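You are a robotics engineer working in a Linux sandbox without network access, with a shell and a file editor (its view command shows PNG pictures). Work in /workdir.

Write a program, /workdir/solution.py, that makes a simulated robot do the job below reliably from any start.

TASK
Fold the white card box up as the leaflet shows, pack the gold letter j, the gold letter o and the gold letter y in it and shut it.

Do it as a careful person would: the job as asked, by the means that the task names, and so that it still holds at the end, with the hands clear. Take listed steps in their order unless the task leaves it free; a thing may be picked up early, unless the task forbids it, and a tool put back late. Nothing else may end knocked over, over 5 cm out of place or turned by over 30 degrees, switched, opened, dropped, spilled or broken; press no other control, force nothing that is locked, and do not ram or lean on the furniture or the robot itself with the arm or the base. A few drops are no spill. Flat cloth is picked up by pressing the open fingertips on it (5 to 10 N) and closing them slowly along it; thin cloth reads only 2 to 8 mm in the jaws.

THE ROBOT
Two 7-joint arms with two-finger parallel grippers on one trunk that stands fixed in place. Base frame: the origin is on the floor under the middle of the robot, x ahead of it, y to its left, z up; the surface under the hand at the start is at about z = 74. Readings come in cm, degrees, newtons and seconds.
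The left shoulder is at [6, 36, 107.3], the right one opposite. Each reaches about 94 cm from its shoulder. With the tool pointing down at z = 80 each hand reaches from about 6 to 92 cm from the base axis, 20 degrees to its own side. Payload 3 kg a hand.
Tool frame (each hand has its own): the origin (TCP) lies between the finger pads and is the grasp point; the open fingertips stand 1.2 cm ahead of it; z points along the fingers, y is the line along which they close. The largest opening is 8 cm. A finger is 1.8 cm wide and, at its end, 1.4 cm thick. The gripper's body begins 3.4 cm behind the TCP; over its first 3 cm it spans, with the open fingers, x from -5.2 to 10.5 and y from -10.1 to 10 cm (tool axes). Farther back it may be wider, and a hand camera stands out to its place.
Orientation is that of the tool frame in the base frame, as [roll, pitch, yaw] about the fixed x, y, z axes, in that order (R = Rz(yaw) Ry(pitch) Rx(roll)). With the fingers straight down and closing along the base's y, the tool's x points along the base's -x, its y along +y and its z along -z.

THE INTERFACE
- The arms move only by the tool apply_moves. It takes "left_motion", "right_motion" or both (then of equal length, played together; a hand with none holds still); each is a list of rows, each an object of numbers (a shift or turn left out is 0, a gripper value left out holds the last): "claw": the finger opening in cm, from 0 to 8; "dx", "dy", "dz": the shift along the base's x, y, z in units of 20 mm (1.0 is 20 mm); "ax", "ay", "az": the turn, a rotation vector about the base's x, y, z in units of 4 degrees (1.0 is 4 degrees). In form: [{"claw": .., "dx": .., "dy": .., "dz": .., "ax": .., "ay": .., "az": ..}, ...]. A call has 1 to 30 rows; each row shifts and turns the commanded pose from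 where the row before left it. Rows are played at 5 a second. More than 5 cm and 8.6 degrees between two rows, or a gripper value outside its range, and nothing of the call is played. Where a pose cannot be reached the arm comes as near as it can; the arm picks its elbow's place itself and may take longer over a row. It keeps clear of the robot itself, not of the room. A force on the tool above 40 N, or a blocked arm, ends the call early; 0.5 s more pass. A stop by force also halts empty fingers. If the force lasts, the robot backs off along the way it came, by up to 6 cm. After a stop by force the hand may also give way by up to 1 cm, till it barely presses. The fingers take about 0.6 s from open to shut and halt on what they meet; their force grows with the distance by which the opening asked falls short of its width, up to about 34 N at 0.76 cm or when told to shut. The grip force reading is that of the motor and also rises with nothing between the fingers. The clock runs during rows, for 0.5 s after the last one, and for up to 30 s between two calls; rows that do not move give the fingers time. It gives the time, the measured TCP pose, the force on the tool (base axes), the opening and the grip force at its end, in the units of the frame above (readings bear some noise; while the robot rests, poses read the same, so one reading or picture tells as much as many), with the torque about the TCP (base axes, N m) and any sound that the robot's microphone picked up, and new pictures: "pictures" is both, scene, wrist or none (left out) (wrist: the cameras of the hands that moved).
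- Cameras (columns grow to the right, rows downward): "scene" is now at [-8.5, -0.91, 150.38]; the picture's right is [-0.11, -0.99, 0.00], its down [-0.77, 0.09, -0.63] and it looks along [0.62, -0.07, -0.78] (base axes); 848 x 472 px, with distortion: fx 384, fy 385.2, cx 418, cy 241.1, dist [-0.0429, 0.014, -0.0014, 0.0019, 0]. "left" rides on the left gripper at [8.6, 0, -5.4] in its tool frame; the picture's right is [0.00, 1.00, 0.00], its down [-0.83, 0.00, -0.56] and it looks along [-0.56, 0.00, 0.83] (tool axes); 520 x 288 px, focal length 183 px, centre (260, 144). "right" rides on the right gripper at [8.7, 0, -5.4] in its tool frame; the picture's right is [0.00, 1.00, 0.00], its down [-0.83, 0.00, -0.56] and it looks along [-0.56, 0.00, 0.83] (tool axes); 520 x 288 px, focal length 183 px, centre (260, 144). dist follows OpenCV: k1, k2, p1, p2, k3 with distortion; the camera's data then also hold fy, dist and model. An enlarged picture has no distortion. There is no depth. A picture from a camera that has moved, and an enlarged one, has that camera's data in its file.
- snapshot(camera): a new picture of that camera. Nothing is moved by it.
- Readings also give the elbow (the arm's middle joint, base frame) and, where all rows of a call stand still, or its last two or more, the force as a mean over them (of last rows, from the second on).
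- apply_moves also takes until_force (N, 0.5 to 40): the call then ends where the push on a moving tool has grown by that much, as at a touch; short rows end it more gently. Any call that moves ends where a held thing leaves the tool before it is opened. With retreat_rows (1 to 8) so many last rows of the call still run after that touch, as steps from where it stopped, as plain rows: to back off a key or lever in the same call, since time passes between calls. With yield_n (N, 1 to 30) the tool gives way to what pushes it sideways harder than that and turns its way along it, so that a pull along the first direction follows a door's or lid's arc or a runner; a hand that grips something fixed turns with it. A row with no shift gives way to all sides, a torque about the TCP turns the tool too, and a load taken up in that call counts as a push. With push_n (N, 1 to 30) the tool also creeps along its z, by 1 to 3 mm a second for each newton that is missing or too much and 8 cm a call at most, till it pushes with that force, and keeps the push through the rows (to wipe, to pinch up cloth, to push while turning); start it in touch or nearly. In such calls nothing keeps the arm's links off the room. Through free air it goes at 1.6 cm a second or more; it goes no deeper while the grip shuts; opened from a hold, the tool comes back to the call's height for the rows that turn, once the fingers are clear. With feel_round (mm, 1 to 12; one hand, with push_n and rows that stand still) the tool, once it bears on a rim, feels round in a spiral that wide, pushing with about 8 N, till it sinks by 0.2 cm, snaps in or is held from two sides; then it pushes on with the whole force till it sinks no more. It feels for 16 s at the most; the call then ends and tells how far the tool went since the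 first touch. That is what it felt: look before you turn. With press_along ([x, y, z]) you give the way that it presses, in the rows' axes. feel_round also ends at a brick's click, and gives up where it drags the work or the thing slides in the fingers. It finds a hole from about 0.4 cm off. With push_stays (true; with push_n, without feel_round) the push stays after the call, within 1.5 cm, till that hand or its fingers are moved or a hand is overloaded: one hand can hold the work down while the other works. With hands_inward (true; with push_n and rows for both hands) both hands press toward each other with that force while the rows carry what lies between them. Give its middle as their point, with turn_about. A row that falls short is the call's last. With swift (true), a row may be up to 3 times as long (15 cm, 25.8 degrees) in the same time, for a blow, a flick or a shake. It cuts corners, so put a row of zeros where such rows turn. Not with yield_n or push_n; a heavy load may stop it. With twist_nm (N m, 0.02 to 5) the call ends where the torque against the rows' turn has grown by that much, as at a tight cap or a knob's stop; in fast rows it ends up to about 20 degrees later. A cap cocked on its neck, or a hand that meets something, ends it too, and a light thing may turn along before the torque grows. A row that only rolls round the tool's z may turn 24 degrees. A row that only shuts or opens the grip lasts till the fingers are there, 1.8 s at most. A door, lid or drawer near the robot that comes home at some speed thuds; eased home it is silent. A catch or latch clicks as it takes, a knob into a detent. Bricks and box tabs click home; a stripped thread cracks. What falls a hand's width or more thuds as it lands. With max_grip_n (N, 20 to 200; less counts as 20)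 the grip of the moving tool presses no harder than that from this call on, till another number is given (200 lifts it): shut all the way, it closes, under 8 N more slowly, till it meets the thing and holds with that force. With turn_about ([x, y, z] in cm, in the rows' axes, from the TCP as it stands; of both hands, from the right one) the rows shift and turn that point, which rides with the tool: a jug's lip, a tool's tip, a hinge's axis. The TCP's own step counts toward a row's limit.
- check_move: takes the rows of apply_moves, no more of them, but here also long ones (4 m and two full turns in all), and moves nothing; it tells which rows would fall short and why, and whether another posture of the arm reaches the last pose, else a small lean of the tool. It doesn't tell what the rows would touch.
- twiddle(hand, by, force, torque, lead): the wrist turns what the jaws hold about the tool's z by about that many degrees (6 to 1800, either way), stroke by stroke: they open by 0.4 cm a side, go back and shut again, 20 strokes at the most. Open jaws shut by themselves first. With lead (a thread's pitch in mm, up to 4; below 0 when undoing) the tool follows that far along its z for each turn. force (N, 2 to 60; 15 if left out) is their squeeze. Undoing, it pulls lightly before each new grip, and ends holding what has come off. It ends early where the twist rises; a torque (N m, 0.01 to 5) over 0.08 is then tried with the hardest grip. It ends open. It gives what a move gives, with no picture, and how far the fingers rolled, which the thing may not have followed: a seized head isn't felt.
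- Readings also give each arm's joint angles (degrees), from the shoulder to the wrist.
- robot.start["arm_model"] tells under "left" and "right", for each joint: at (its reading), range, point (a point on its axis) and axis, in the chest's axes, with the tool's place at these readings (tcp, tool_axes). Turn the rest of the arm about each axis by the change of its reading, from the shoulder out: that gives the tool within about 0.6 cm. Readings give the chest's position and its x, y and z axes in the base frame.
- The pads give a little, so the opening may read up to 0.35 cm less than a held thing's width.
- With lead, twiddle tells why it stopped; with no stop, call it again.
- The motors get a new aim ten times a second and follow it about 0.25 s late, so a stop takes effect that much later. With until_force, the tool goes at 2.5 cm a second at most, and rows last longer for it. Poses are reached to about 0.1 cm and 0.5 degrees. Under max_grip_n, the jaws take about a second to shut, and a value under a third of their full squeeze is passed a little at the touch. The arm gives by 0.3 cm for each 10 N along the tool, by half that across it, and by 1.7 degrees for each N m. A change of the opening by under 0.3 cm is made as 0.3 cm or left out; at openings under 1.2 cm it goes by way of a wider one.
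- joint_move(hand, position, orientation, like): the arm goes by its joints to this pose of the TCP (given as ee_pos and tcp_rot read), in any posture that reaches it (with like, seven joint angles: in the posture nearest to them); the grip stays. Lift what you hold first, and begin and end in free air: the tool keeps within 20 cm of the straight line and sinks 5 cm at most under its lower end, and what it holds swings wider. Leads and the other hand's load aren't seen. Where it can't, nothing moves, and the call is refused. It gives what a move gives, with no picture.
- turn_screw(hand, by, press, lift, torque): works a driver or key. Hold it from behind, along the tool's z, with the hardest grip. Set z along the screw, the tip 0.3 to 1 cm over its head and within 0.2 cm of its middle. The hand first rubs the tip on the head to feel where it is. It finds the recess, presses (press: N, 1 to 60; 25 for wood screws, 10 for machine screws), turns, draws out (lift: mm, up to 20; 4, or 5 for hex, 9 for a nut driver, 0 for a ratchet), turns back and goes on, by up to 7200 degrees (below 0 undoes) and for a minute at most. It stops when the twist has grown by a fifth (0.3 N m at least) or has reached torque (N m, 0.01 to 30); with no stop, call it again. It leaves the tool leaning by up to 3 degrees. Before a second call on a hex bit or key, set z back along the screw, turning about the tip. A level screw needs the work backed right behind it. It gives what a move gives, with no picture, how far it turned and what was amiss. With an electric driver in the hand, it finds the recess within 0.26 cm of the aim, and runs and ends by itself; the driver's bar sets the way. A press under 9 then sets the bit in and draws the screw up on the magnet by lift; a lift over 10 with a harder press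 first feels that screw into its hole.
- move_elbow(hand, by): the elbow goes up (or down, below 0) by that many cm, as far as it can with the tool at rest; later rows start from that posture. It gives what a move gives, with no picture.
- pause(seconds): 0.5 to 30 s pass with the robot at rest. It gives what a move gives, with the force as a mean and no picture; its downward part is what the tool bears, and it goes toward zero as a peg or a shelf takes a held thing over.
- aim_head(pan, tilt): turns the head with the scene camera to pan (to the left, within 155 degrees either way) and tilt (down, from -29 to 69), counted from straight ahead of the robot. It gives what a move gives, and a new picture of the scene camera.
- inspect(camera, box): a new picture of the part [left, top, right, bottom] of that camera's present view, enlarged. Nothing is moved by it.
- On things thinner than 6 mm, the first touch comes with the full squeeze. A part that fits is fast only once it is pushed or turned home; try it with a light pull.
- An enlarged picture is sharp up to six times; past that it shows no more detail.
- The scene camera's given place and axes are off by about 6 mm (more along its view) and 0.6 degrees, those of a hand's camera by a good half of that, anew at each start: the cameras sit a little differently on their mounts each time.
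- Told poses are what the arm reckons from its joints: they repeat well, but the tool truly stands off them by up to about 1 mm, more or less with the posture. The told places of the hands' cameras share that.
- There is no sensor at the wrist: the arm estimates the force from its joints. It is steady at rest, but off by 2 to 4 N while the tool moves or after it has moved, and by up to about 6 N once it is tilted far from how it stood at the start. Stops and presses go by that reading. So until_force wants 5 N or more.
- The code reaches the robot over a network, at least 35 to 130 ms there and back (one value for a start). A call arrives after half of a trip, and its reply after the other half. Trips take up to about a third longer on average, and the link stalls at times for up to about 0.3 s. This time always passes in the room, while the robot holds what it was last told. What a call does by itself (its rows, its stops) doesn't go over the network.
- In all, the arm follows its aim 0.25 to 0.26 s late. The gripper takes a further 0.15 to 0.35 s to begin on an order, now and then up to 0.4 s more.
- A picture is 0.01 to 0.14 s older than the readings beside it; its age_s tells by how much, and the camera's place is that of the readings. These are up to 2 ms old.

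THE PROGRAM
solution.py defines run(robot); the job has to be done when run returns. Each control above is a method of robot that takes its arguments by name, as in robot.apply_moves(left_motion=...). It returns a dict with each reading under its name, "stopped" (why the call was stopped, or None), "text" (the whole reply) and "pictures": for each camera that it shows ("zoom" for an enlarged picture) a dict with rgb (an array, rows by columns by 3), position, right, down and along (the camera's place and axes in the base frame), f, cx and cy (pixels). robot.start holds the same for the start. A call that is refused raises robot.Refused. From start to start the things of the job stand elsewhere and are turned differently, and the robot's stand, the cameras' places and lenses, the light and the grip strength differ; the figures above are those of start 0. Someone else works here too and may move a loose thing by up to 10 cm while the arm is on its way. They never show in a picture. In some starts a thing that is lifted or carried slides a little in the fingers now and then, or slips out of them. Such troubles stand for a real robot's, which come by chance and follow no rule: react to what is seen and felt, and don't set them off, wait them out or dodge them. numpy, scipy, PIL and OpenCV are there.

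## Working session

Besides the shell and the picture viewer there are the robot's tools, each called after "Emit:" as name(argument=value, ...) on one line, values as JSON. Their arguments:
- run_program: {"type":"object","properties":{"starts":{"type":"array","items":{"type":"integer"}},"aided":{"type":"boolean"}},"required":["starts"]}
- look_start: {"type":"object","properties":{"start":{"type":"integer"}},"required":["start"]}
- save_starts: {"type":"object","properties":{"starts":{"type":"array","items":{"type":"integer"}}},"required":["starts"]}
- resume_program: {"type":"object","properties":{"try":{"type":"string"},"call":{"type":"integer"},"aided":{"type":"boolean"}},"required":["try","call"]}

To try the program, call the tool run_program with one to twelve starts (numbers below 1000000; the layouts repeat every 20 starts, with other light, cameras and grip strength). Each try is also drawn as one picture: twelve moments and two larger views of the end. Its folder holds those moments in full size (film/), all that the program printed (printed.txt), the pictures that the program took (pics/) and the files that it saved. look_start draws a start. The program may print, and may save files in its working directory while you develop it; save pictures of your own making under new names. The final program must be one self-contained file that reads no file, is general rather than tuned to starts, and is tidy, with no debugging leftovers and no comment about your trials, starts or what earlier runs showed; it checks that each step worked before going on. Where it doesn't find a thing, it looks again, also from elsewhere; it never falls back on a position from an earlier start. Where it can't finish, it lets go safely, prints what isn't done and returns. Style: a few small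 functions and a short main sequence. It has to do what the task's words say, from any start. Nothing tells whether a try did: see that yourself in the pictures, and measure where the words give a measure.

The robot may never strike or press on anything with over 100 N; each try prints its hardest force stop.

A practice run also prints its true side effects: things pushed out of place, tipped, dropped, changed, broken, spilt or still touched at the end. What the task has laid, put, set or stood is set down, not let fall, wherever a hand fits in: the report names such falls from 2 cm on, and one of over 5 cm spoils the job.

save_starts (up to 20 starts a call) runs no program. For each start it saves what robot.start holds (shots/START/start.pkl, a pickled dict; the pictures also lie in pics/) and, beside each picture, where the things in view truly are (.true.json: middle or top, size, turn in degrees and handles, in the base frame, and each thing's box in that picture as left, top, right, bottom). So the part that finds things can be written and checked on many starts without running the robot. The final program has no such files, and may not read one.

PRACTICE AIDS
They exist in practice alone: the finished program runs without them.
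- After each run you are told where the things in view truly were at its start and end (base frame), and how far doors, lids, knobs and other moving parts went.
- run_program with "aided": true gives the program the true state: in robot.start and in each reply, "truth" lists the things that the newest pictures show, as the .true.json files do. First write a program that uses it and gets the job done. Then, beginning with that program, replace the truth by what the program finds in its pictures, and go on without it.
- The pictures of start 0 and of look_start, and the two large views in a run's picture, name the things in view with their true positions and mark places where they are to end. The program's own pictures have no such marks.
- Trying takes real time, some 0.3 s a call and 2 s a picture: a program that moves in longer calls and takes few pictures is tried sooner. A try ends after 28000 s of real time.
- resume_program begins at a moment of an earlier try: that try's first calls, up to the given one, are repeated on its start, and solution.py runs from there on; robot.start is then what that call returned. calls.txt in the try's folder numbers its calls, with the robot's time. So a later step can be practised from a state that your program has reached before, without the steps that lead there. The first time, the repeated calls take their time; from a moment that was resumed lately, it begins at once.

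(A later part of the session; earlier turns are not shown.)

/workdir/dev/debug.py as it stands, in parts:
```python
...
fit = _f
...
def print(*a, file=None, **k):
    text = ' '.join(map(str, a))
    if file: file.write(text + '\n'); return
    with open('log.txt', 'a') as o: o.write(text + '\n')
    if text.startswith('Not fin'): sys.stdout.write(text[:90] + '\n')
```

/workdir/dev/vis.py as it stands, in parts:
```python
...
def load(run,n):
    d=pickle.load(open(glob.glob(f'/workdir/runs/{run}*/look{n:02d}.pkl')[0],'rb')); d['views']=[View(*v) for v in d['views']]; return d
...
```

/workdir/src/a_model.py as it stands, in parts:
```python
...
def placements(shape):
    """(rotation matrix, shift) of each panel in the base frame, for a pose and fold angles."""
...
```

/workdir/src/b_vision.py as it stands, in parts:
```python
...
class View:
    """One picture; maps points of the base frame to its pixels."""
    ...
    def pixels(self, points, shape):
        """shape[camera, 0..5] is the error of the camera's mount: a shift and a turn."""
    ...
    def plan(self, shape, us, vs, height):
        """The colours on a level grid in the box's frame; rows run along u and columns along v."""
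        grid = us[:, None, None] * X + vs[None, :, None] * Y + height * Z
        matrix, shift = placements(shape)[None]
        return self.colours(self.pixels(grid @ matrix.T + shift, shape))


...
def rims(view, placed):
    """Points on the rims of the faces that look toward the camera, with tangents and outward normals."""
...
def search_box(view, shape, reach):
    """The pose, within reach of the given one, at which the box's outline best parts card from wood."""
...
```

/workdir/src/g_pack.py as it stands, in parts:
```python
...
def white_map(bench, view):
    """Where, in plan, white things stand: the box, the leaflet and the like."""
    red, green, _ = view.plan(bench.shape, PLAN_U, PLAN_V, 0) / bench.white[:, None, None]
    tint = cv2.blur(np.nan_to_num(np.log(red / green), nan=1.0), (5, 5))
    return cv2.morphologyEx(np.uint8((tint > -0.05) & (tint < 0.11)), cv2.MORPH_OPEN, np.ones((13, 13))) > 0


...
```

View /tmp/m.png

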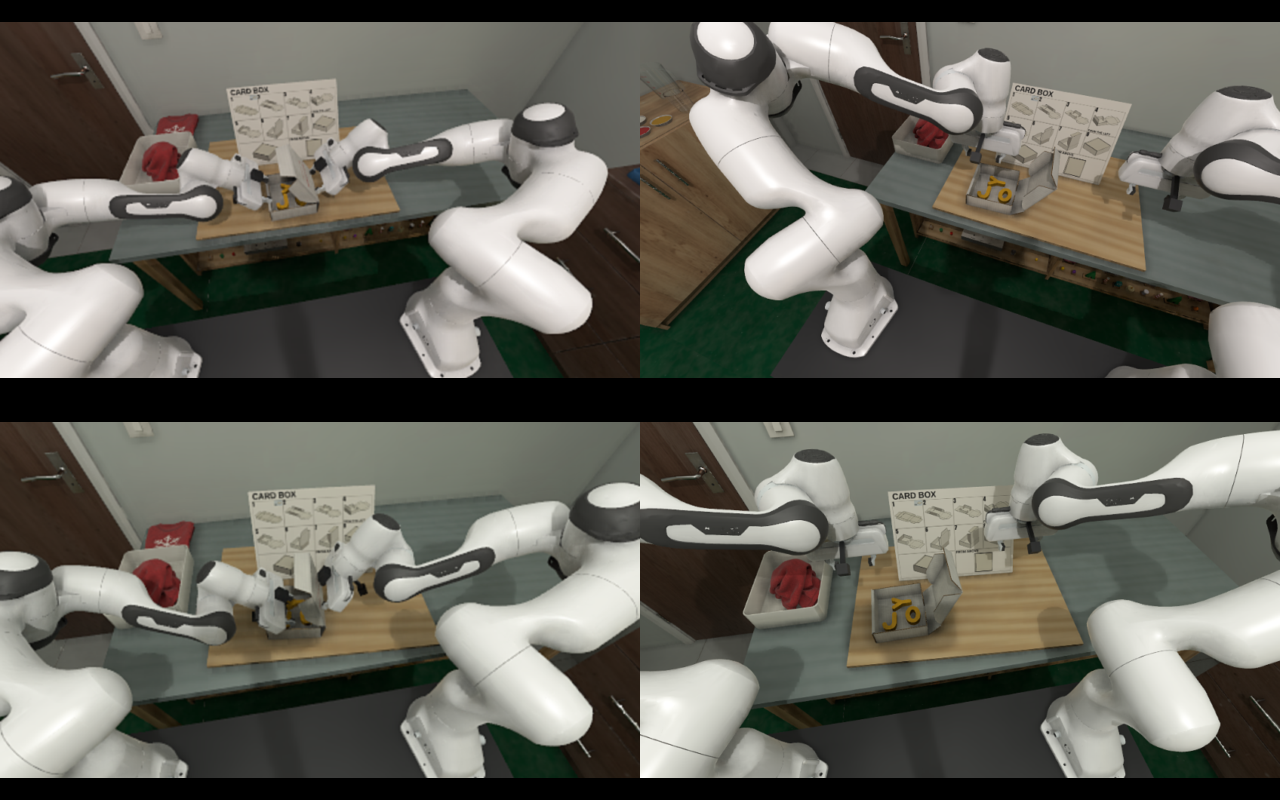

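```bash
cd /workdir; for s in 46 53 55 43; do echo == $s; grep -E "hold_front|take_flap|pinch_flap" runs/077_start$s/trace.txt | head -6 | cut -c1-140; grep -A1 "missed the flap" runs/077_start$s/log.txt | tail -1 | cut -c1-200; done; echo; python3 dev/log.py 077 all 53 | sed -n '20,27p' | cut -c1-260
```

```text
== 46
168 hold_front:691 l [40.49 -2.82 79.42] F[0 0 2] g3.01/0.1 q[-22  61  69 130 -92  58 -76]
169 hold_front:692 l [40.51 -2.8  79.43] F[0 0 2] g0.93/42.8 q[-22  61  69 130 -92  58 -76]
170 take_flap:765 l [40.53 -1.84 79.39] F[ 0 -1  3] g0.93/43.0 q[ -29   63   68  134 -102   47  -72]
171 pinch_flap:747 r [ 48.03 -46.37  87.8 ] F[ 2 -1  0] g6.94/0.0 q[-113   83   76  133  -32   64   -2]
172 pinch_flap:748 r [ 48.29 -41.97  84.77] F[  1 -14   2] g7.01/3.1 q[-110   83   72  137  -37   56    0]
173 pinch_flap:749 r [ 48.21 -41.49  84.69] F[ 0 -4  0] g0.0/33.7 q[-109   84   72  137  -37   56    0]
179 t412 raise_lid a303 back=-2 lid=0 mv -0.1,0.6,0 err 0.07 -0.14 0.2 rim:56/77 flap:-1/27 rF14@pinch_flap:748
== 53
165 hold_front:691 l [ 52.79 -13.04  79.35] F[-1  0  1] g3.04/0.0 q[  1  64  57  97 -78  57 -92]
166 hold_front:692 l [ 52.79 -13.01  79.3 ] F[-1  0  1] g0.94/24.5 q[  1  64  57  97 -78  56 -92]
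167 take_flap:765 l [ 52.76 -12.18  79.33] F[-1 -1  1] g0.92/23.7 q[ -7  65  58 103 -84  44 -88]
168 pinch_flap:747 r [ 60.85 -56.5   87.78] F[ 0 -2  0] g6.96/0.0 q[-89  79  73  96 -20  76 -13]
169 pinch_flap:748 r [ 61.14 -52.16  84.7 ] F[  0 -14   3] g7.08/2.6 q[-88  79  70 102 -21  68 -12]
170 pinch_flap:749 r [ 61.12 -51.99  84.8 ] F[  3 -12   4] g0.0/18.2 q[-88  80  71 102 -21  68 -12]
176 t409 raise_lid a284 back=-2 lid=4 mv 0.1,0.0,0 err -0.02 -0.01 -0.3 rim:54/80 inner:108/99 rF15@pinch_flap:748
== 55
168 hold_front:691 l [43.79  2.17 79.52] F[ 2 -3  2] g3.0/0.1 q[-29  58  68 132 -92  55 -82]
169 hold_front:692 l [43.79  2.16 79.52] F[ 3 -2  2] g0.95/30.2 q[-29  58  68 132 -92  54 -82]
170 take_flap:765 l [43.8   2.98 79.54] F[ 2 -1  0] g0.95/30.4 q[ -37   61   67  136 -101   43  -81]
171 pinch_flap:747 r [ 50.33 -41.53  87.9 ] F[2 1 0] g6.97/0.1 q[-104   70   74  136  -19   51   -8]
172 pinch_flap:748 r [ 50.8  -37.17  84.77] F[  3 -12   1] g7.05/2.5 q[-98  71  70 139 -22  42  -6]
173 pinch_flap:749 r [ 50.76 -36.88  84.81] F[ 3 -8  2] g0.0/18.6 q[-98  72  69 139 -22  42  -6]
179 t407 raise_lid a267 back=0 lid=4 mv -0.0,0.0,0 err 0.11 -0.23 -0.2 rim:71/81 rF12@pinch_flap:748
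== 43
165 hold_front:691 l [ 54.16 -17.78  79.32] F[0 0 2] g3.0/0.1 q[  9  69  57  84 -76  62 -87]
166 hold_front:692 l [ 54.16 -17.76  79.31] F[0 0 1] g0.91/37.4 q[  9  69  57  84 -76  62 -87]
172 hold_front:691 l [ 54.93 -17.35  79.37] F[0 4 2] g3.0/0.1 q[  8  70  57  84 -76  61 -94]
173 hold_front:692 l [ 54.93 -17.35  79.36] F[0 3 2] g0.91/36.4 q[  8  70  57  84 -76  61 -94]
174 take_flap:765 l [ 54.97 -16.57  79.37] F[1 1 1] g0.91/37.3 q[  0  69  58  92 -81  47 -90]
175 pinch_flap:747 r [ 64.59 -60.5   87.84] F[ 1  1 -2] g6.96/0.0 q[-79  82  72  77 -20  86 -16]

229 t534 look a338  mv 0.0,0.1,0 err -0.02 0.03 -0.3 rim:48/81 inner:114/98
246 t576 fold_flap a347 back=4 lid=12 flap=63 mv 0.0,0.1,0 err -0.03 0.06 0.1 rim:47/81 inner:116/98 flap:97/63
While trying to crease wing: stopped in row 5 (right hand): the force on the tool passed its limit at 40 N (the readings are from after the stop); the commanded pose is now the measured one
260 t602 crease_wing a330 back=11 lid=7 wF=55 mv -0.3,-0.2,-3 err -0.04 0.05 0.2 rim:46/81 inner:117/98 flap:97/62 crease_wing:834 stopped in row 5 (right hand): the force on the tool passed it
276 t638 crease_wing a293 back=-0 lid=3 wF=89 mv -0.0,-0.2,-1 err -0.03 0.04 0.6 rim:45/82 inner:116/97 flap:97/62 rF14@crease_wing:834
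292 t674 crease_wing a296 back=-0 lid=3 wN=87 mv 0.2,-0.1,1 err 0.07 0.07 0.0 rim:44/82 inner:117/98 flap:96/62 wN:81/87 rF20@crease_wing:834
306 t710 raise_folded_lid a348 back=1 lid=8 mv 0.0,0.0,-0 err -0.03 0.00 -0.1 rim:44/83 inner:120/96 back:29/1 flap:96/60
307 j 20.8,24.0,300 true 20.7,24.0,0.8,303 t0 yaw-90
```

```bash
cd /workdir; grep -E "^(24[7-9]|25[0-5]) " runs/077_start53/trace.txt | cut -c1-130; echo; python3 dev/log.py 077 all 41 | sed -n '2,14p' | cut -c1-330; python3 dev/log.py 077 all 41 | tail -n 27 | head -n 8 | cut -c1-260;  grep -E "^(7[0-9]|8[2-9]) " runs/077_start41/trace.txt | cut -c1-130
```

```text
247 hold_front:691 l [ 51.59 -11.95  79.47] F[-2  0  0] g3.04/0.0 q[ -8  76  70 100 -91  68 -89]
248 hold_front:692 l [ 51.61 -11.97  79.43] F[-2  0  0] g0.94/24.3 q[ -8  76  70 100 -91  68 -89]
249 crease_wing:829 l [ 51.62 -12.03  79.41] F[-2  5 19] g0.92/23.8 q[ -8  75  70 100 -91  68 -89]
250 crease_wing:831 r [ 63.74 -44.08  78.06] F[2 1 0] g8.0/0.0 q[-77  80  73 116 -92  66 -51]
251 crease_wing:832 r [ 62.54 -44.02  77.72] F[ 0  2 -1] g8.0/0.0 q[-78  79  72 118 -92  65 -50]
252 crease_wing:832 r [ 62.54 -44.09  77.25] F[1 0 1] g8.0/0.1 q[-78  79  72 118 -92  65 -50]
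253 crease_wing:834 r [ 61.81 -44.07  77.58] F[4 1 1] g6.38/0.8 q[-81  78  71 122 -98  60 -47]
254 back_off:405 r [ 61.88 -44.08  77.65] F[2 1 4] g7.94/0.1 q[-81  78  71 122 -98  60 -47]
255 back_off:406 r [ 60.51 -44.03  84.39] F[ 2  0 -2] g8.0/0.1 q[-86  73  79 128 -92  62 -47]

12 t33 survey z75.15 a228  mv -0.8,0.2,-1 err 0.07 0.03 0.0  search 0.9,-0.2,1 search 0.8,-0.2,1
18 t51 look a212  mv 0.1,-0.0,-0 err 0.08 0.06 -0.3 
32 t80 lift_side a218 sF=26 mv 0.0,-0.1,0 err -0.04 0.03 -0.2 
47 t111 lift_side a218 sN=26 mv -0.1,-0.0,0 err 0.02 0.05 0.1 
58 t140 stand_side a214 sN=85 mv 0.4,0.0,1 err 0.04 -0.01 0.2  rF17@stand_side:590
69 t170 stand_side a212 sF=84 mv -0.2,-0.1,-0 err 0.02 -0.00 -0.5  rF14@stand_side:590
While trying to fold ear: stopped in row 12 (left hand): the force on the tool passed its limit at 40 N (the readings are from after the stop); the commanded pose is now the measured one
81 t192 fold_ear a222 eNf=-6 mv -0.1,-0.5,-2 err 0.03 -0.05 0.2  fold_ear:625 stopped in row 12 (left hand): the force on the tool passed it
While trying to fold ear: stopped in row 12 (left hand): the force on the tool passed its limit at 43 N (the readings are from after the stop); the commanded pose is now the measured one
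97 t225 fold_ear a226 eNf=-1 mv 2.5,-2.8,-16 err 0.03 0.03 0.4  lF20@fold_ear:625 fold_ear:625 stopped in row 12 (left hand): the force on the tool passed it search 0.7,-0.3,1
109 t254 fold_ear a211 eNf=88 mv 0.2,0.1,-0 err -0.05 -0.08 0.2 
121 t281 fold_ear a228 eNb=89 mv 0.1,0.2,-0 err 0.00 -0.07 0.4 
133 t309 fold_ear a261 eFf=86 mv 0.1,0.1,1 err 0.06 -0.02 -0.5 
330 j None true 11.0,37.6,0.8,92 t0 yaw-90
331 j 11.0,37.7,93 true 11.0,37.6,0.8,92 t0 yaw-90
332 j 11.1,37.7,90 true 11.0,37.6,0.8,92 t0 yaw-177
While packing the letter j: the hand met something on its way down
337 j None true 11.0,37.6,0.8,92 t0 yaw-90
338 j 11.0,37.7,93 true 11.0,37.6,0.8,92 t0 yaw-90
339 j 11.1,37.7,90 true 11.0,37.6,0.8,92 t0 yaw-177
While packing the letter j: the hand met something on its way down
70 hold_side:605 r [ 40.09 -15.99  79.35] F[2 0 1] g4.0/0.2 q[-67  69  71 150 -92  51 -16]
71 hold_side:606 r [ 40.87 -15.9   79.37] F[ 1 -1 -1] g0.25/39.7 q[-66  69  71 148 -91  51 -16]
72 hold_side:607 r [ 40.7  -15.74  78.95] F[ 1  2 16] g0.25/40.0 q[-65  69  71 148 -92  51 -15]
73 fold_ear:624 l [37.07 -0.26 79.96] F[0 0 2] g0.0/31.2 q[-40  73  68 138 -88  39   4]
74 fold_ear:625 l [41.94  0.32 80.79] F[ 3 -1  1] g1.01/0.0 q[-41  74  70 133 -81  42  -4]
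75 back_off:405 r [ 41.43 -15.99  77.16] F[ 1 -2  5] g2.27/0.1 q[-65  72  67 146 -92  48 -14]
76 back_off:406 r [ 42.08 -17.91  82.87] F[ 1 -1  1] g2.27/0.1 q[-74  69  76 150 -81  51 -20]
77 back_off:405 l [4.187e+01 8.000e-02 8.042e+01] F[ 0 -1  1] g1.99/0.0 q[-41  74  69 133 -81  42  -5]
78 back_off:406 l [42.65  2.79 86.79] F[ 0 -1  1] g1.99/0.1 q[-50  71  78 138 -73  47  -9]
79 park:467 l [42.65  2.76 87.18] F[ 0 -1  1] g1.99/0.0 q[-50  71  79 138 -72  47  -9]
82 hold_side:605 r [ 40.06 -16.35  79.34] F[ 2  0 -1] g3.98/0.1 q[-67  68  71 150 -91  49 -14]
83 hold_side:606 r [ 40.84 -16.3   79.36] F[ 1 -2 -1] g0.25/40.3 q[-66  68  71 149 -91  50 -15]
84 hold_side:607 r [ 40.8  -16.3   78.24] F[-2 -4 14] g0.25/39.7 q[-66  68  69 148 -93  48 -15]
85 fold_ear:624 l [37.36 -0.44 79.93] F[ 0 -1  1] g0.0/29.0 q[-39  71  68 138 -86  39   2]
86 fold_ear:625 l [42.16 -0.26 80.76] F[-10   7  15] g0.0/0.0 q[-39  73  70 132 -78  42  -7]
87 back_off:405 r [ 42.15 -17.22  78.06] F[ 1  0 -2] g2.38/0.0 q[-66  69  68 146 -89  48 -14]
88 back_off:406 r [ 42.41 -18.87  84.85] F[ 1 -2  1] g2.38/0.1 q[-76  66  81 150 -78  53 -20]
89 back_off:405 l [42.92 -0.28 80.21] F[ 0 -1  1] g1.99/0.0 q[-39  73  69 131 -78  42  -8]
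```

```bash
cd /workdir; python3 - <<'EOF'
import glob,json,numpy as np
for i in range(20):
    T={}
    for f in glob.glob(f'shots/{i}/pics/*.true.json'):
        d=json.load(open(f)); d=d if isinstance(d,list) else d.get('things',d)
        for t in d: T[t['name']]=t
    b=T['white card box']; y=np.radians(b['yaw']%360-180); R=np.array([[np.cos(y),np.sin(y)],[-np.sin(y),np.cos(y)]])
    def loc(n): return R@(np.array(T[n]['centre'][:2])-b['centre'][:2]) if n in T else np.array([np.nan]*2)
    L=' '.join('%s(%.0f,%.0f)'%(k,*loc('gold letter '+k)) for k in 'joy')
    print(i,'(%.0f,%.0f,%.0f)'%(*b['centre'][:2],np.degrees(y)),'board',np.round(loc('packing board'),1),'dyaw %.0f'%((T['packing board']['yaw']+90-np.degrees(y)+90)%180-90) if 'packing board' in T else '', 'leaf',np.round(loc('box leaflet'),1),'basket',np.round(loc('shirt basket')),L)
EOF
```

```text
0 (56,-12,-3) board [10.9 -2.6] dyaw 0 leaf [nan nan] basket [16. 51.] j(15,25) o(0,27) y(-9,27)
1 (54,-10,4) board [14.1 -0.7] dyaw -4 leaf [29.6 -2. ] basket [nan nan] j(17,31) o(6,29) y(-3,32)
2 (56,-16,5) board [10.7 -2.6] dyaw 0 leaf [26.5 -2.6] basket [nan nan] j(13,26) o(-1,28) y(-14,29)
3 (63,-24,4) board [nan nan]  leaf [nan nan] basket [nan nan] j(14,27) o(22,32) y(-8,33)
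4 (57,-2,-1) board [10.7 -2.5] dyaw 0 leaf [26.4 -2.4] basket [nan nan] j(11,31) o(-1,29) y(8,23)
5 (54,-15,0) board [10.7 -2.8] dyaw 0 leaf [26.4 -2.9] basket [nan nan] j(18,28) o(0,26) y(-10,26)
6 (45,-11,-4) board [10.8 -2.7] dyaw 0 leaf [26.5 -2.5] basket [16. 55.] j(15,29) o(-1,30) y(-10,27)
7 (53,-7,0) board [10.8 -2.7] dyaw 0 leaf [nan nan] basket [nan nan] j(18,30) o(8,24) y(-14,25)
8 (60,-9,2) board [10.7 -2.7] dyaw 0 leaf [26.4 -2.7] basket [nan nan] j(19,29) o(0,27) y(11,25)
9 (51,-11,-5) board [9.8 7.4] dyaw 8 leaf [25.3  9.6] basket [nan nan] j(7,36) o(-5,35) y(-17,32)
10 (68,-20,6) board [10.8 -2.6] dyaw 0 leaf [nan nan] basket [nan nan] j(18,31) o(2,24) y(-14,21)
11 (54,-9,4) board [nan nan]  leaf [nan nan] basket [19. 51.] j(13,30) o(-1,28) y(-13,26)
12 (43,-17,0) board [10.8 -2.7] dyaw 0 leaf [26.5 -2.7] basket [22. 50.] j(19,27) o(10,26) y(-11,30)
13 (61,-21,-3) board [nan nan]  leaf [nan nan] basket [16. 50.] j(15,25) o(-1,23) y(-13,23)
14 (53,-5,0) board [10.8 -2.8] dyaw 0 leaf [26.5 -2.8] basket [22. 53.] j(11,24) o(-4,27) y(19,29)
15 (47,-6,-6) board [10.8 -2.6] dyaw 0 leaf [26.5 -2.4] basket [13. 50.] j(11,26) o(0,23) y(-12,27)
16 (68,-10,0) board [10.8 -2.7] dyaw 0 leaf [nan nan] basket [nan nan] j(12,26) o(3,24) y(-13,21)
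17 (59,-15,1) board [10.8 -2.7] dyaw 0 leaf [nan nan] basket [nan nan] j(18,24) o(6,25) y(-4,24)
18 (48,-16,3) board [12.1  1.7] dyaw -1 leaf [27.7  1.6] basket [nan nan] j(21,31) o(12,24) y(-11,21)
19 (56,-10,3) board [10.9 -2.6] dyaw 0 leaf [26.5 -2.4] basket [nan nan] j(14,28) o(2,29) y(-6,28)
```

```bash
cd /workdir; grep -E "^(33[1-6]) " runs/077_start41/trace.txt | cut -c1-130; ls runs/077_start41/letter* | tail -4; cat dev/vis.py | head -12; cd dev; python3 - <<'EOF'
import pickle,glob,numpy as np,cv2,vis,types
from PIL import Image
fs=sorted(glob.glob('/workdir/runs/077_start41/letter*.pkl'))
A,B=[pickle.load(open(f,'rb')) for f in fs[:2]]
print({k:(np.round(t['centre'],1),t.get('size'),t['yaw']) for k,t in B['things'].items() if 'white' not in k})
b=types.SimpleNamespace(shape=A['shape'],white=A['white']); v=vis.View(*A['view'])
w=vis.white_map(b,v); pl=np.nan_to_num(v.plan(A['shape'],vis.PLAN_U,vis.PLAN_V,0)).transpose(1,2,0).clip(0,255).astype(np.uint8)
pl[cv2.morphologyEx(np.uint8(w),cv2.MORPH_GRADIENT,np.ones((3,3)))>0]=(255,0,0)
pl=pl[::-1,::-1]
m=Image.new('RGB',(520+pl.shape[1],576)); m.paste(Image.fromarray(A['view'][1]['rgb']),(0,0)); m.paste(Image.fromarray(B['view'][1]['rgb']),(0,288)); m.paste(Image.fromarray(pl),(520,0)); m.save('/tmp/m.png')
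EOF
```

```text
331 picture_from:1019 l [ 59.74  10.28 101.15] F[ 0 -2  0] g8.01/0.2 q[-38  44  81 107 -54  79 -41]
332 picture_from:1019 l [70.24 22.66 85.31] F[0 0 2] g8.01/0.0 q[ -44   71   74   98  -72   72 -140]
333 pick_letter:1055 l [70.45 22.61 78.79] F[ 0 -1  1] g3.05/0.0 q[ -42   76   69   95  -76   68 -143]
334 pick_letter:1056 l [70.48 22.66 78.59] F[0 0 2] g3.05/0.1 q[ -41   76   68   95  -76   68 -142]
335 set_down:1086 l [70.47 22.65 78.64] F[ 0 -2  3] g5.07/0.0 q[ -41   76   68   95  -76   68 -143]
336 set_down:1087 l [70.39 22.64 86.12] F[ 0 -1  0] g5.07/0.0 q[ -44   70   74   97  -71   73 -144]
runs/077_start41/letter49.pkl
runs/077_start41/letter50.pkl
runs/077_start41/letter51.pkl
runs/077_start41/letter52.pkl
import pickle,glob,sys,time,json
exec(''.join(open(f).read() for f in sorted(glob.glob('/workdir/src/*.py'))))
def short(k): return k if isinstance(k, str) else k[0][0] + ('F' if k[1] > 0 else 'N') + ('' if len(k) < 3 else 'f' if k[2] > 0 else 'b')
def load(run,n):
    d=pickle.load(open(glob.glob(f'/workdir/runs/{run}*/look{n:02d}.pkl')[0],'rb')); d['views']=[View(*v) for v in d['views']]; return d
def overlay(view,shape,k=3,half=(24,24),span=.25,mid=(0,-7,2)):
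    im=cv2.resize(view.picture['rgb'][...,::-1],None,fx=k,fy=k,interpolation=cv2.INTER_CUBIC)
    px=view.pixels(rims(view,placements(shape))[0],shape); found,across,vis,ok=match_edges(view,shape,span)
    for p,f,v,o in zip(px,found,vis,ok):
        if v: cv2.circle(im,tuple(np.round((p+.5)*k-.5).astype(int)),1,(0,200,0) if o else (0,0,255),-1)
    x0=int(np.clip(np.median(px[:,0])-110,0,300)); y0=int(np.clip(px[:,1].min()-8,0,88))
    return im[y0*k:(y0+200)*k,x0*k:(x0+220)*k]Traceback (most recent call last):
  File "<stdin>", line 5, in <module>
KeyError: 'yaw'
```

View /tmp/m.png

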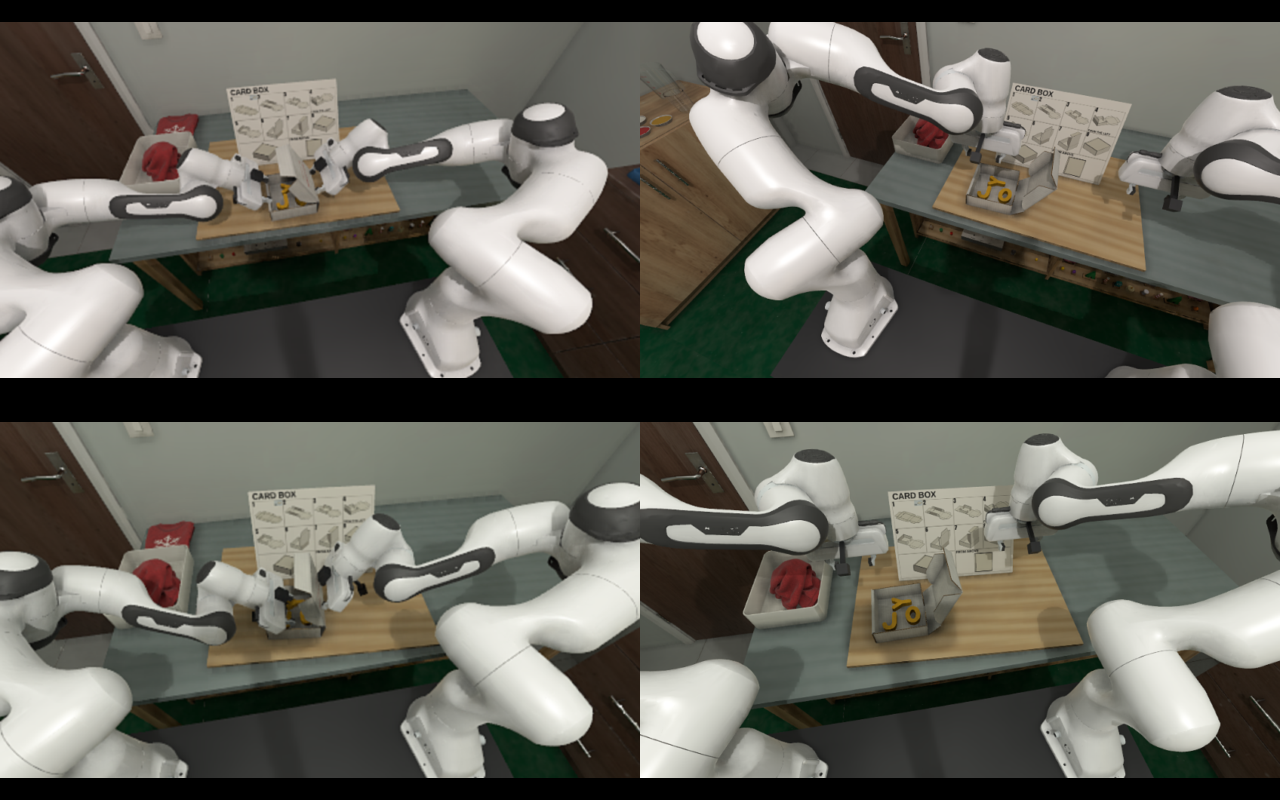

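```bash
cd /workdir/dev; python3 - <<'EOF'
import pickle,glob,numpy as np,cv2,vis,types
from PIL import Image
fs=sorted(glob.glob('/workdir/runs/077_start41/letter*.pkl'))
L=[pickle.load(open(f,'rb')) for f in fs]
A,B=L[-4],L[-3]
print({k:(np.round(t['centre'],1),t.get('size')) for k,t in B['things'].items() if 'white' not in k})
b=types.SimpleNamespace(shape=A['shape'],white=A['white']); v=vis.View(*A['view'])
w=vis.white_map(b,v); pl=np.nan_to_num(v.plan(A['shape'],vis.PLAN_U,vis.PLAN_V,0)).transpose(1,2,0).clip(0,255).astype(np.uint8)
pl[cv2.morphologyEx(np.uint8(w),cv2.MORPH_GRADIENT,np.ones((3,3)))>0]=(255,0,0)
pl=np.ascontiguousarray(pl[::-1,::-1])
m=Image.new('RGB',(520+pl.shape[1],576)); m.paste(Image.fromarray(A['view'][1]['rgb']),(0,0)); m.paste(Image.fromarray(B['view'][1]['rgb']),(0,288)); m.paste(Image.fromarray(pl),(520,0)); m.save('/tmp/m2.png')
EOF
```

```text
{'gold letter j': (array([71. , 20.9, 76. ]), [4.5, 6.6, 1.6]), 'gold letter o': (array([59.5, 18.5, 76. ]), [4.8, 6.5, 1.6]), 'gold letter y': (array([50.5, 20.7, 76. ]), [4.8, 6.6, 1.6]), 'packing board': (array([ 69.4, -10.9,  74.6]), [72.0, 52.0, 1.2]), 'box leaflet': (array([ 83.4, -10.4,  88.5]), [42.0, 19.3, 26.5]), 'red t-shirt': (array([81.1, 42.5, 77.6]), None), 'shirt basket': (array([80.1, 42.8, 78. ]), [30.0, 23.0, 8.0])}
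```

View /tmp/m2.png

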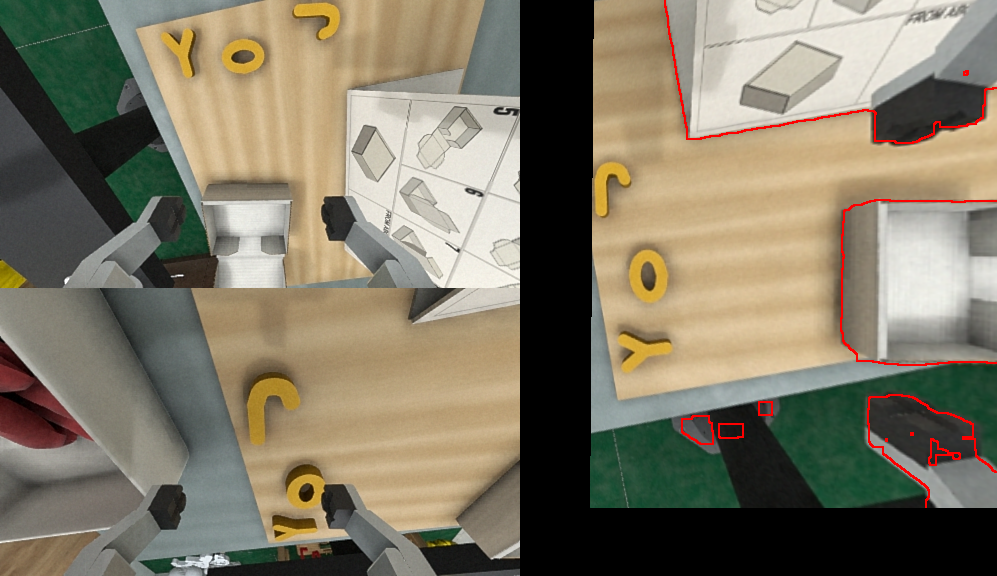

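```bash
cd /workdir/dev
python3 - <<'EOF'
import pickle,glob,numpy as np,cv2,vis
from PIL import Image
S=pickle.load(open('/workdir/runs/077_start56/search02.pkl','rb')); v=vis.View(*S['view'])
print({k:round(S['shape'][k],2) for k in ('x','y','z','yaw')},{k:round(S['true'][k],2) for k in ('x','y','z','yaw')})
im=cv2.resize(v.picture['rgb'],None,fx=3,fy=3,interpolation=cv2.INTER_CUBIC)
for sh,c in ((S['shape'],(255,0,0)),(S['true'],(0,160,0))):
    px=v.pixels(vis.rims(v,vis.placements(sh))[0],sh)
    for p in px: cv2.circle(im,tuple(np.round((p+.5)*3-.5).astype(int)),1,c,-1)
x,y=np.int32(px.mean(0)*3); Image.fromarray(im[max(y-200,0):y+200,x-450:x+450]).save('/tmp/m2.png')
r=vis.search_box(v,S['true'],12); print({k:round(r[k],2) for k in ('x','y','yaw')})
EOF
```

```text
{'x': np.float64(70.53), 'y': np.float64(-10.69), 'z': np.float64(75.13), 'yaw': np.float64(-1.1)} {'x': 67.6, 'y': -10.0, 'z': 75.2, 'yaw': 0.0}
{'x': np.float64(70.6), 'y': np.float64(-10.5), 'yaw': np.float64(-2.0)}
```

View /tmp/m2.png

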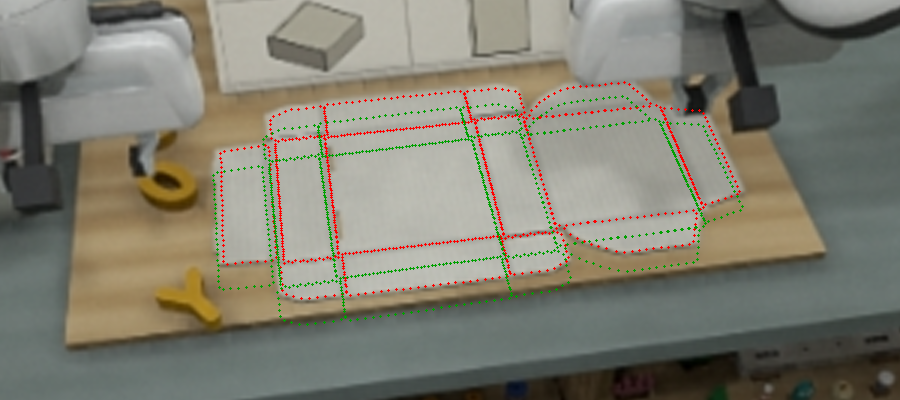

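```bash
cd /workdir/dev; cat > ws.py <<'EOF'
# wrist search test: ws.py GLOB every
import sys,glob,pickle,numpy as np,vis
from multiprocessing import Pool
def one(f):
    d=pickle.load(open(f,'rb')); views=[vis.View(*v) for v in d['views']][-2:]; T=d['true']
    if not T: return ''
    rs=np.random.RandomState(len(f)+int(f[-6:-4])); sh={**d['shape'],'x':T['x']+rs.uniform(-4,4),'y':T['y']+rs.uniform(-3,3),'yaw':T['yaw']+rs.uniform(-3,3)}
    if 'survey' in d['tag']: sh={k:sh[k] for k in ('x','y','z','yaw')}
    out=f[18:25]+f[-6:-4]+' '+d['tag'][:9]
    for v in views:
        r=vis.search_box(v,sh,6)
        if not r: out+=' | None'; continue
        g=vis.fit(views,r,vis.LOOSE_POSE,(2,1.2,.8)); e=lambda r:(np.hypot(r['x']-T['x'],r['y']-T['y']),r['yaw']-T['yaw'])
        out+=' | %s %.1f,%.0f>%.1f,%.0f'%(v.camera[0],*e(r),*e(g))
    return out
fs=sorted(glob.glob('/workdir/runs/'+sys.argv[1]))[::int(sys.argv[2])]
with Pool(2) as p: print('\n'.join(p.map(one,fs)))
EOF
python3 ws.py '077*/look03.pkl' 1; python3 ws.py '077_start[45][35]/look*.pkl' 4
python3 - <<'EOF'
import pickle,glob,numpy as np,vis
for f in sorted(glob.glob('/workdir/runs/07[27]*/look03.pkl')):
    d=pickle.load(open(f,'rb')); v=vis.View(*d['views'][-2]); sh=d['shape']
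    us=np.arange(-9.25,-18,-.25); r,g,b=v.plan(sh,us,np.arange(15,19),0)/d['white'][:,None,None]
    q=np.median(b/r,axis=1); print(f[18:25],v.camera,us[np.argmax(q>0.8)],np.round(q[::4],2))
EOF
```

```text
start4103 survey z7 | r 0.5,-0>0.2,0 | l 0.2,-0>0.2,0
start4303 survey z7 | r 0.8,-0>0.3,0 | l 0.4,-0>0.3,0
start4403 survey z7 | r 0.3,-0>0.5,1 | l 0.8,-0>0.5,1
start4603 survey z7 | r 0.3,-0>0.5,0 | l 0.3,-0>0.5,0
start5203 survey z7 | r 0.9,-0>0.4,-0 | l 0.4,-0>0.4,-0
start5303 survey z7 | r 0.9,-0>0.2,0 | l 0.2,-0>0.2,0
start5503 survey z7 | r 0.2,-0>0.3,-0 | l 0.8,-0>0.3,-0
start5603 survey z7 | r 0.8,-0>0.6,-0 | l 0.8,-0>0.6,-0
start4303 survey z7 | r 0.8,-0>0.3,0 | l 0.4,-0>0.3,0
start4307 stand_sid | r 0.2,-0>0.1,-0 | l 0.4,-0>0.1,-0
start4311 fold_ear | r 0.5,-1>0.0,0 | l 0.4,-1>0.0,0
start4315 lock_fron | r 0.7,1>0.1,-0 | None
start4319 fold_wing | r 2.2,-0>0.0,0 | l 0.8,-0>0.0,0
start4323 crease_wi | None | l 4.1,-2>3.8,1
start5303 survey z7 | r 0.9,-0>0.2,0 | l 0.2,-0>0.2,0
start5307 stand_sid | r 0.2,-0>0.1,0 | l 0.2,-0>0.1,0
start5311 fold_ear | r 0.5,-1>0.1,-0 | l 0.2,-1>0.1,-0
start5315 lock_fron | r 0.3,1>0.0,0 | l 0.6,1>0.0,0
start5319 fold_wing | r 3.2,4>3.9,2 | l 0.3,2>0.1,1
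start5323 crease_wi | r 1.1,0>0.1,1 | l 1.7,2>0.1,1
start5337 shut_lid | r 0.3,-4>0.1,-0 | l 0.4,0>0.1,-0
start5506 lift_side | r 0.2,-1>0.1,-0 | l 0.3,-1>0.1,-0
start5510 fold_ear | r 0.4,0>0.1,0 | l 0.3,0>0.1,0
start5514 raise_fro | r 0.1,1>0.2,-0 | l 0.1,1>0.2,-0
start5518 fold_wing | r 1.2,0>0.2,0 | l 0.5,0>0.2,0
start5522 fold_flap | r 0.5,-0>0.1,0 | l 0.5,-0>0.1,0
start5535 look | r 0.6,2>0.1,1 | l 0.5,2>0.1,1
start23 right -13.25 [0.68 0.66 0.68 0.72 0.86 1.13 1.13 1.31 1.96]
start24 right -15.0 [0.74 0.72 0.69 0.72 0.75 0.76 0.95 1.16 1.56]
start30 right -14.5 [0.77 0.75 0.73 0.74 0.79 0.8  1.   1.23 1.23]
start32 right -15.0 [0.71 0.69 0.67 0.69 0.72 0.73 0.95 1.15 1.14]
start35 right -15.25 [0.65 0.63 0.61 0.63 0.65 0.66 0.86 1.07 1.07]
start38 right -13.75 [0.63 0.61 0.64 0.66 0.72 1.01 1.06 1.07 1.57]
start41 right -10.5 [0.72 0.8  1.1  1.47 1.87 1.89 1.74 1.72 1.69]
start43 right -13.25 [0.64 0.62 0.65 0.68 0.81 1.06 1.07 1.27 1.65]
start44 right -15.25 [0.65 0.63 0.61 0.63 0.66 0.66 0.82 1.05 1.24]
start46 right -15.0 [0.69 0.66 0.65 0.67 0.69 0.7  0.9  1.11 1.12]
start52 right -15.0 [0.69 0.67 0.65 0.67 0.7  0.71 0.91 1.12 1.14]
start53 right -15.0 [0.73 0.71 0.69 0.72 0.74 0.75 0.94 1.18 1.19]
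start55 right -15.0 [0.72 0.71 0.66 0.68 0.72 0.73 1.01 1.2  1.2 ]
start56 right -9.25 [0.99 0.99 0.87 0.67 0.66 0.64 0.66 0.68 0.7 ]
```

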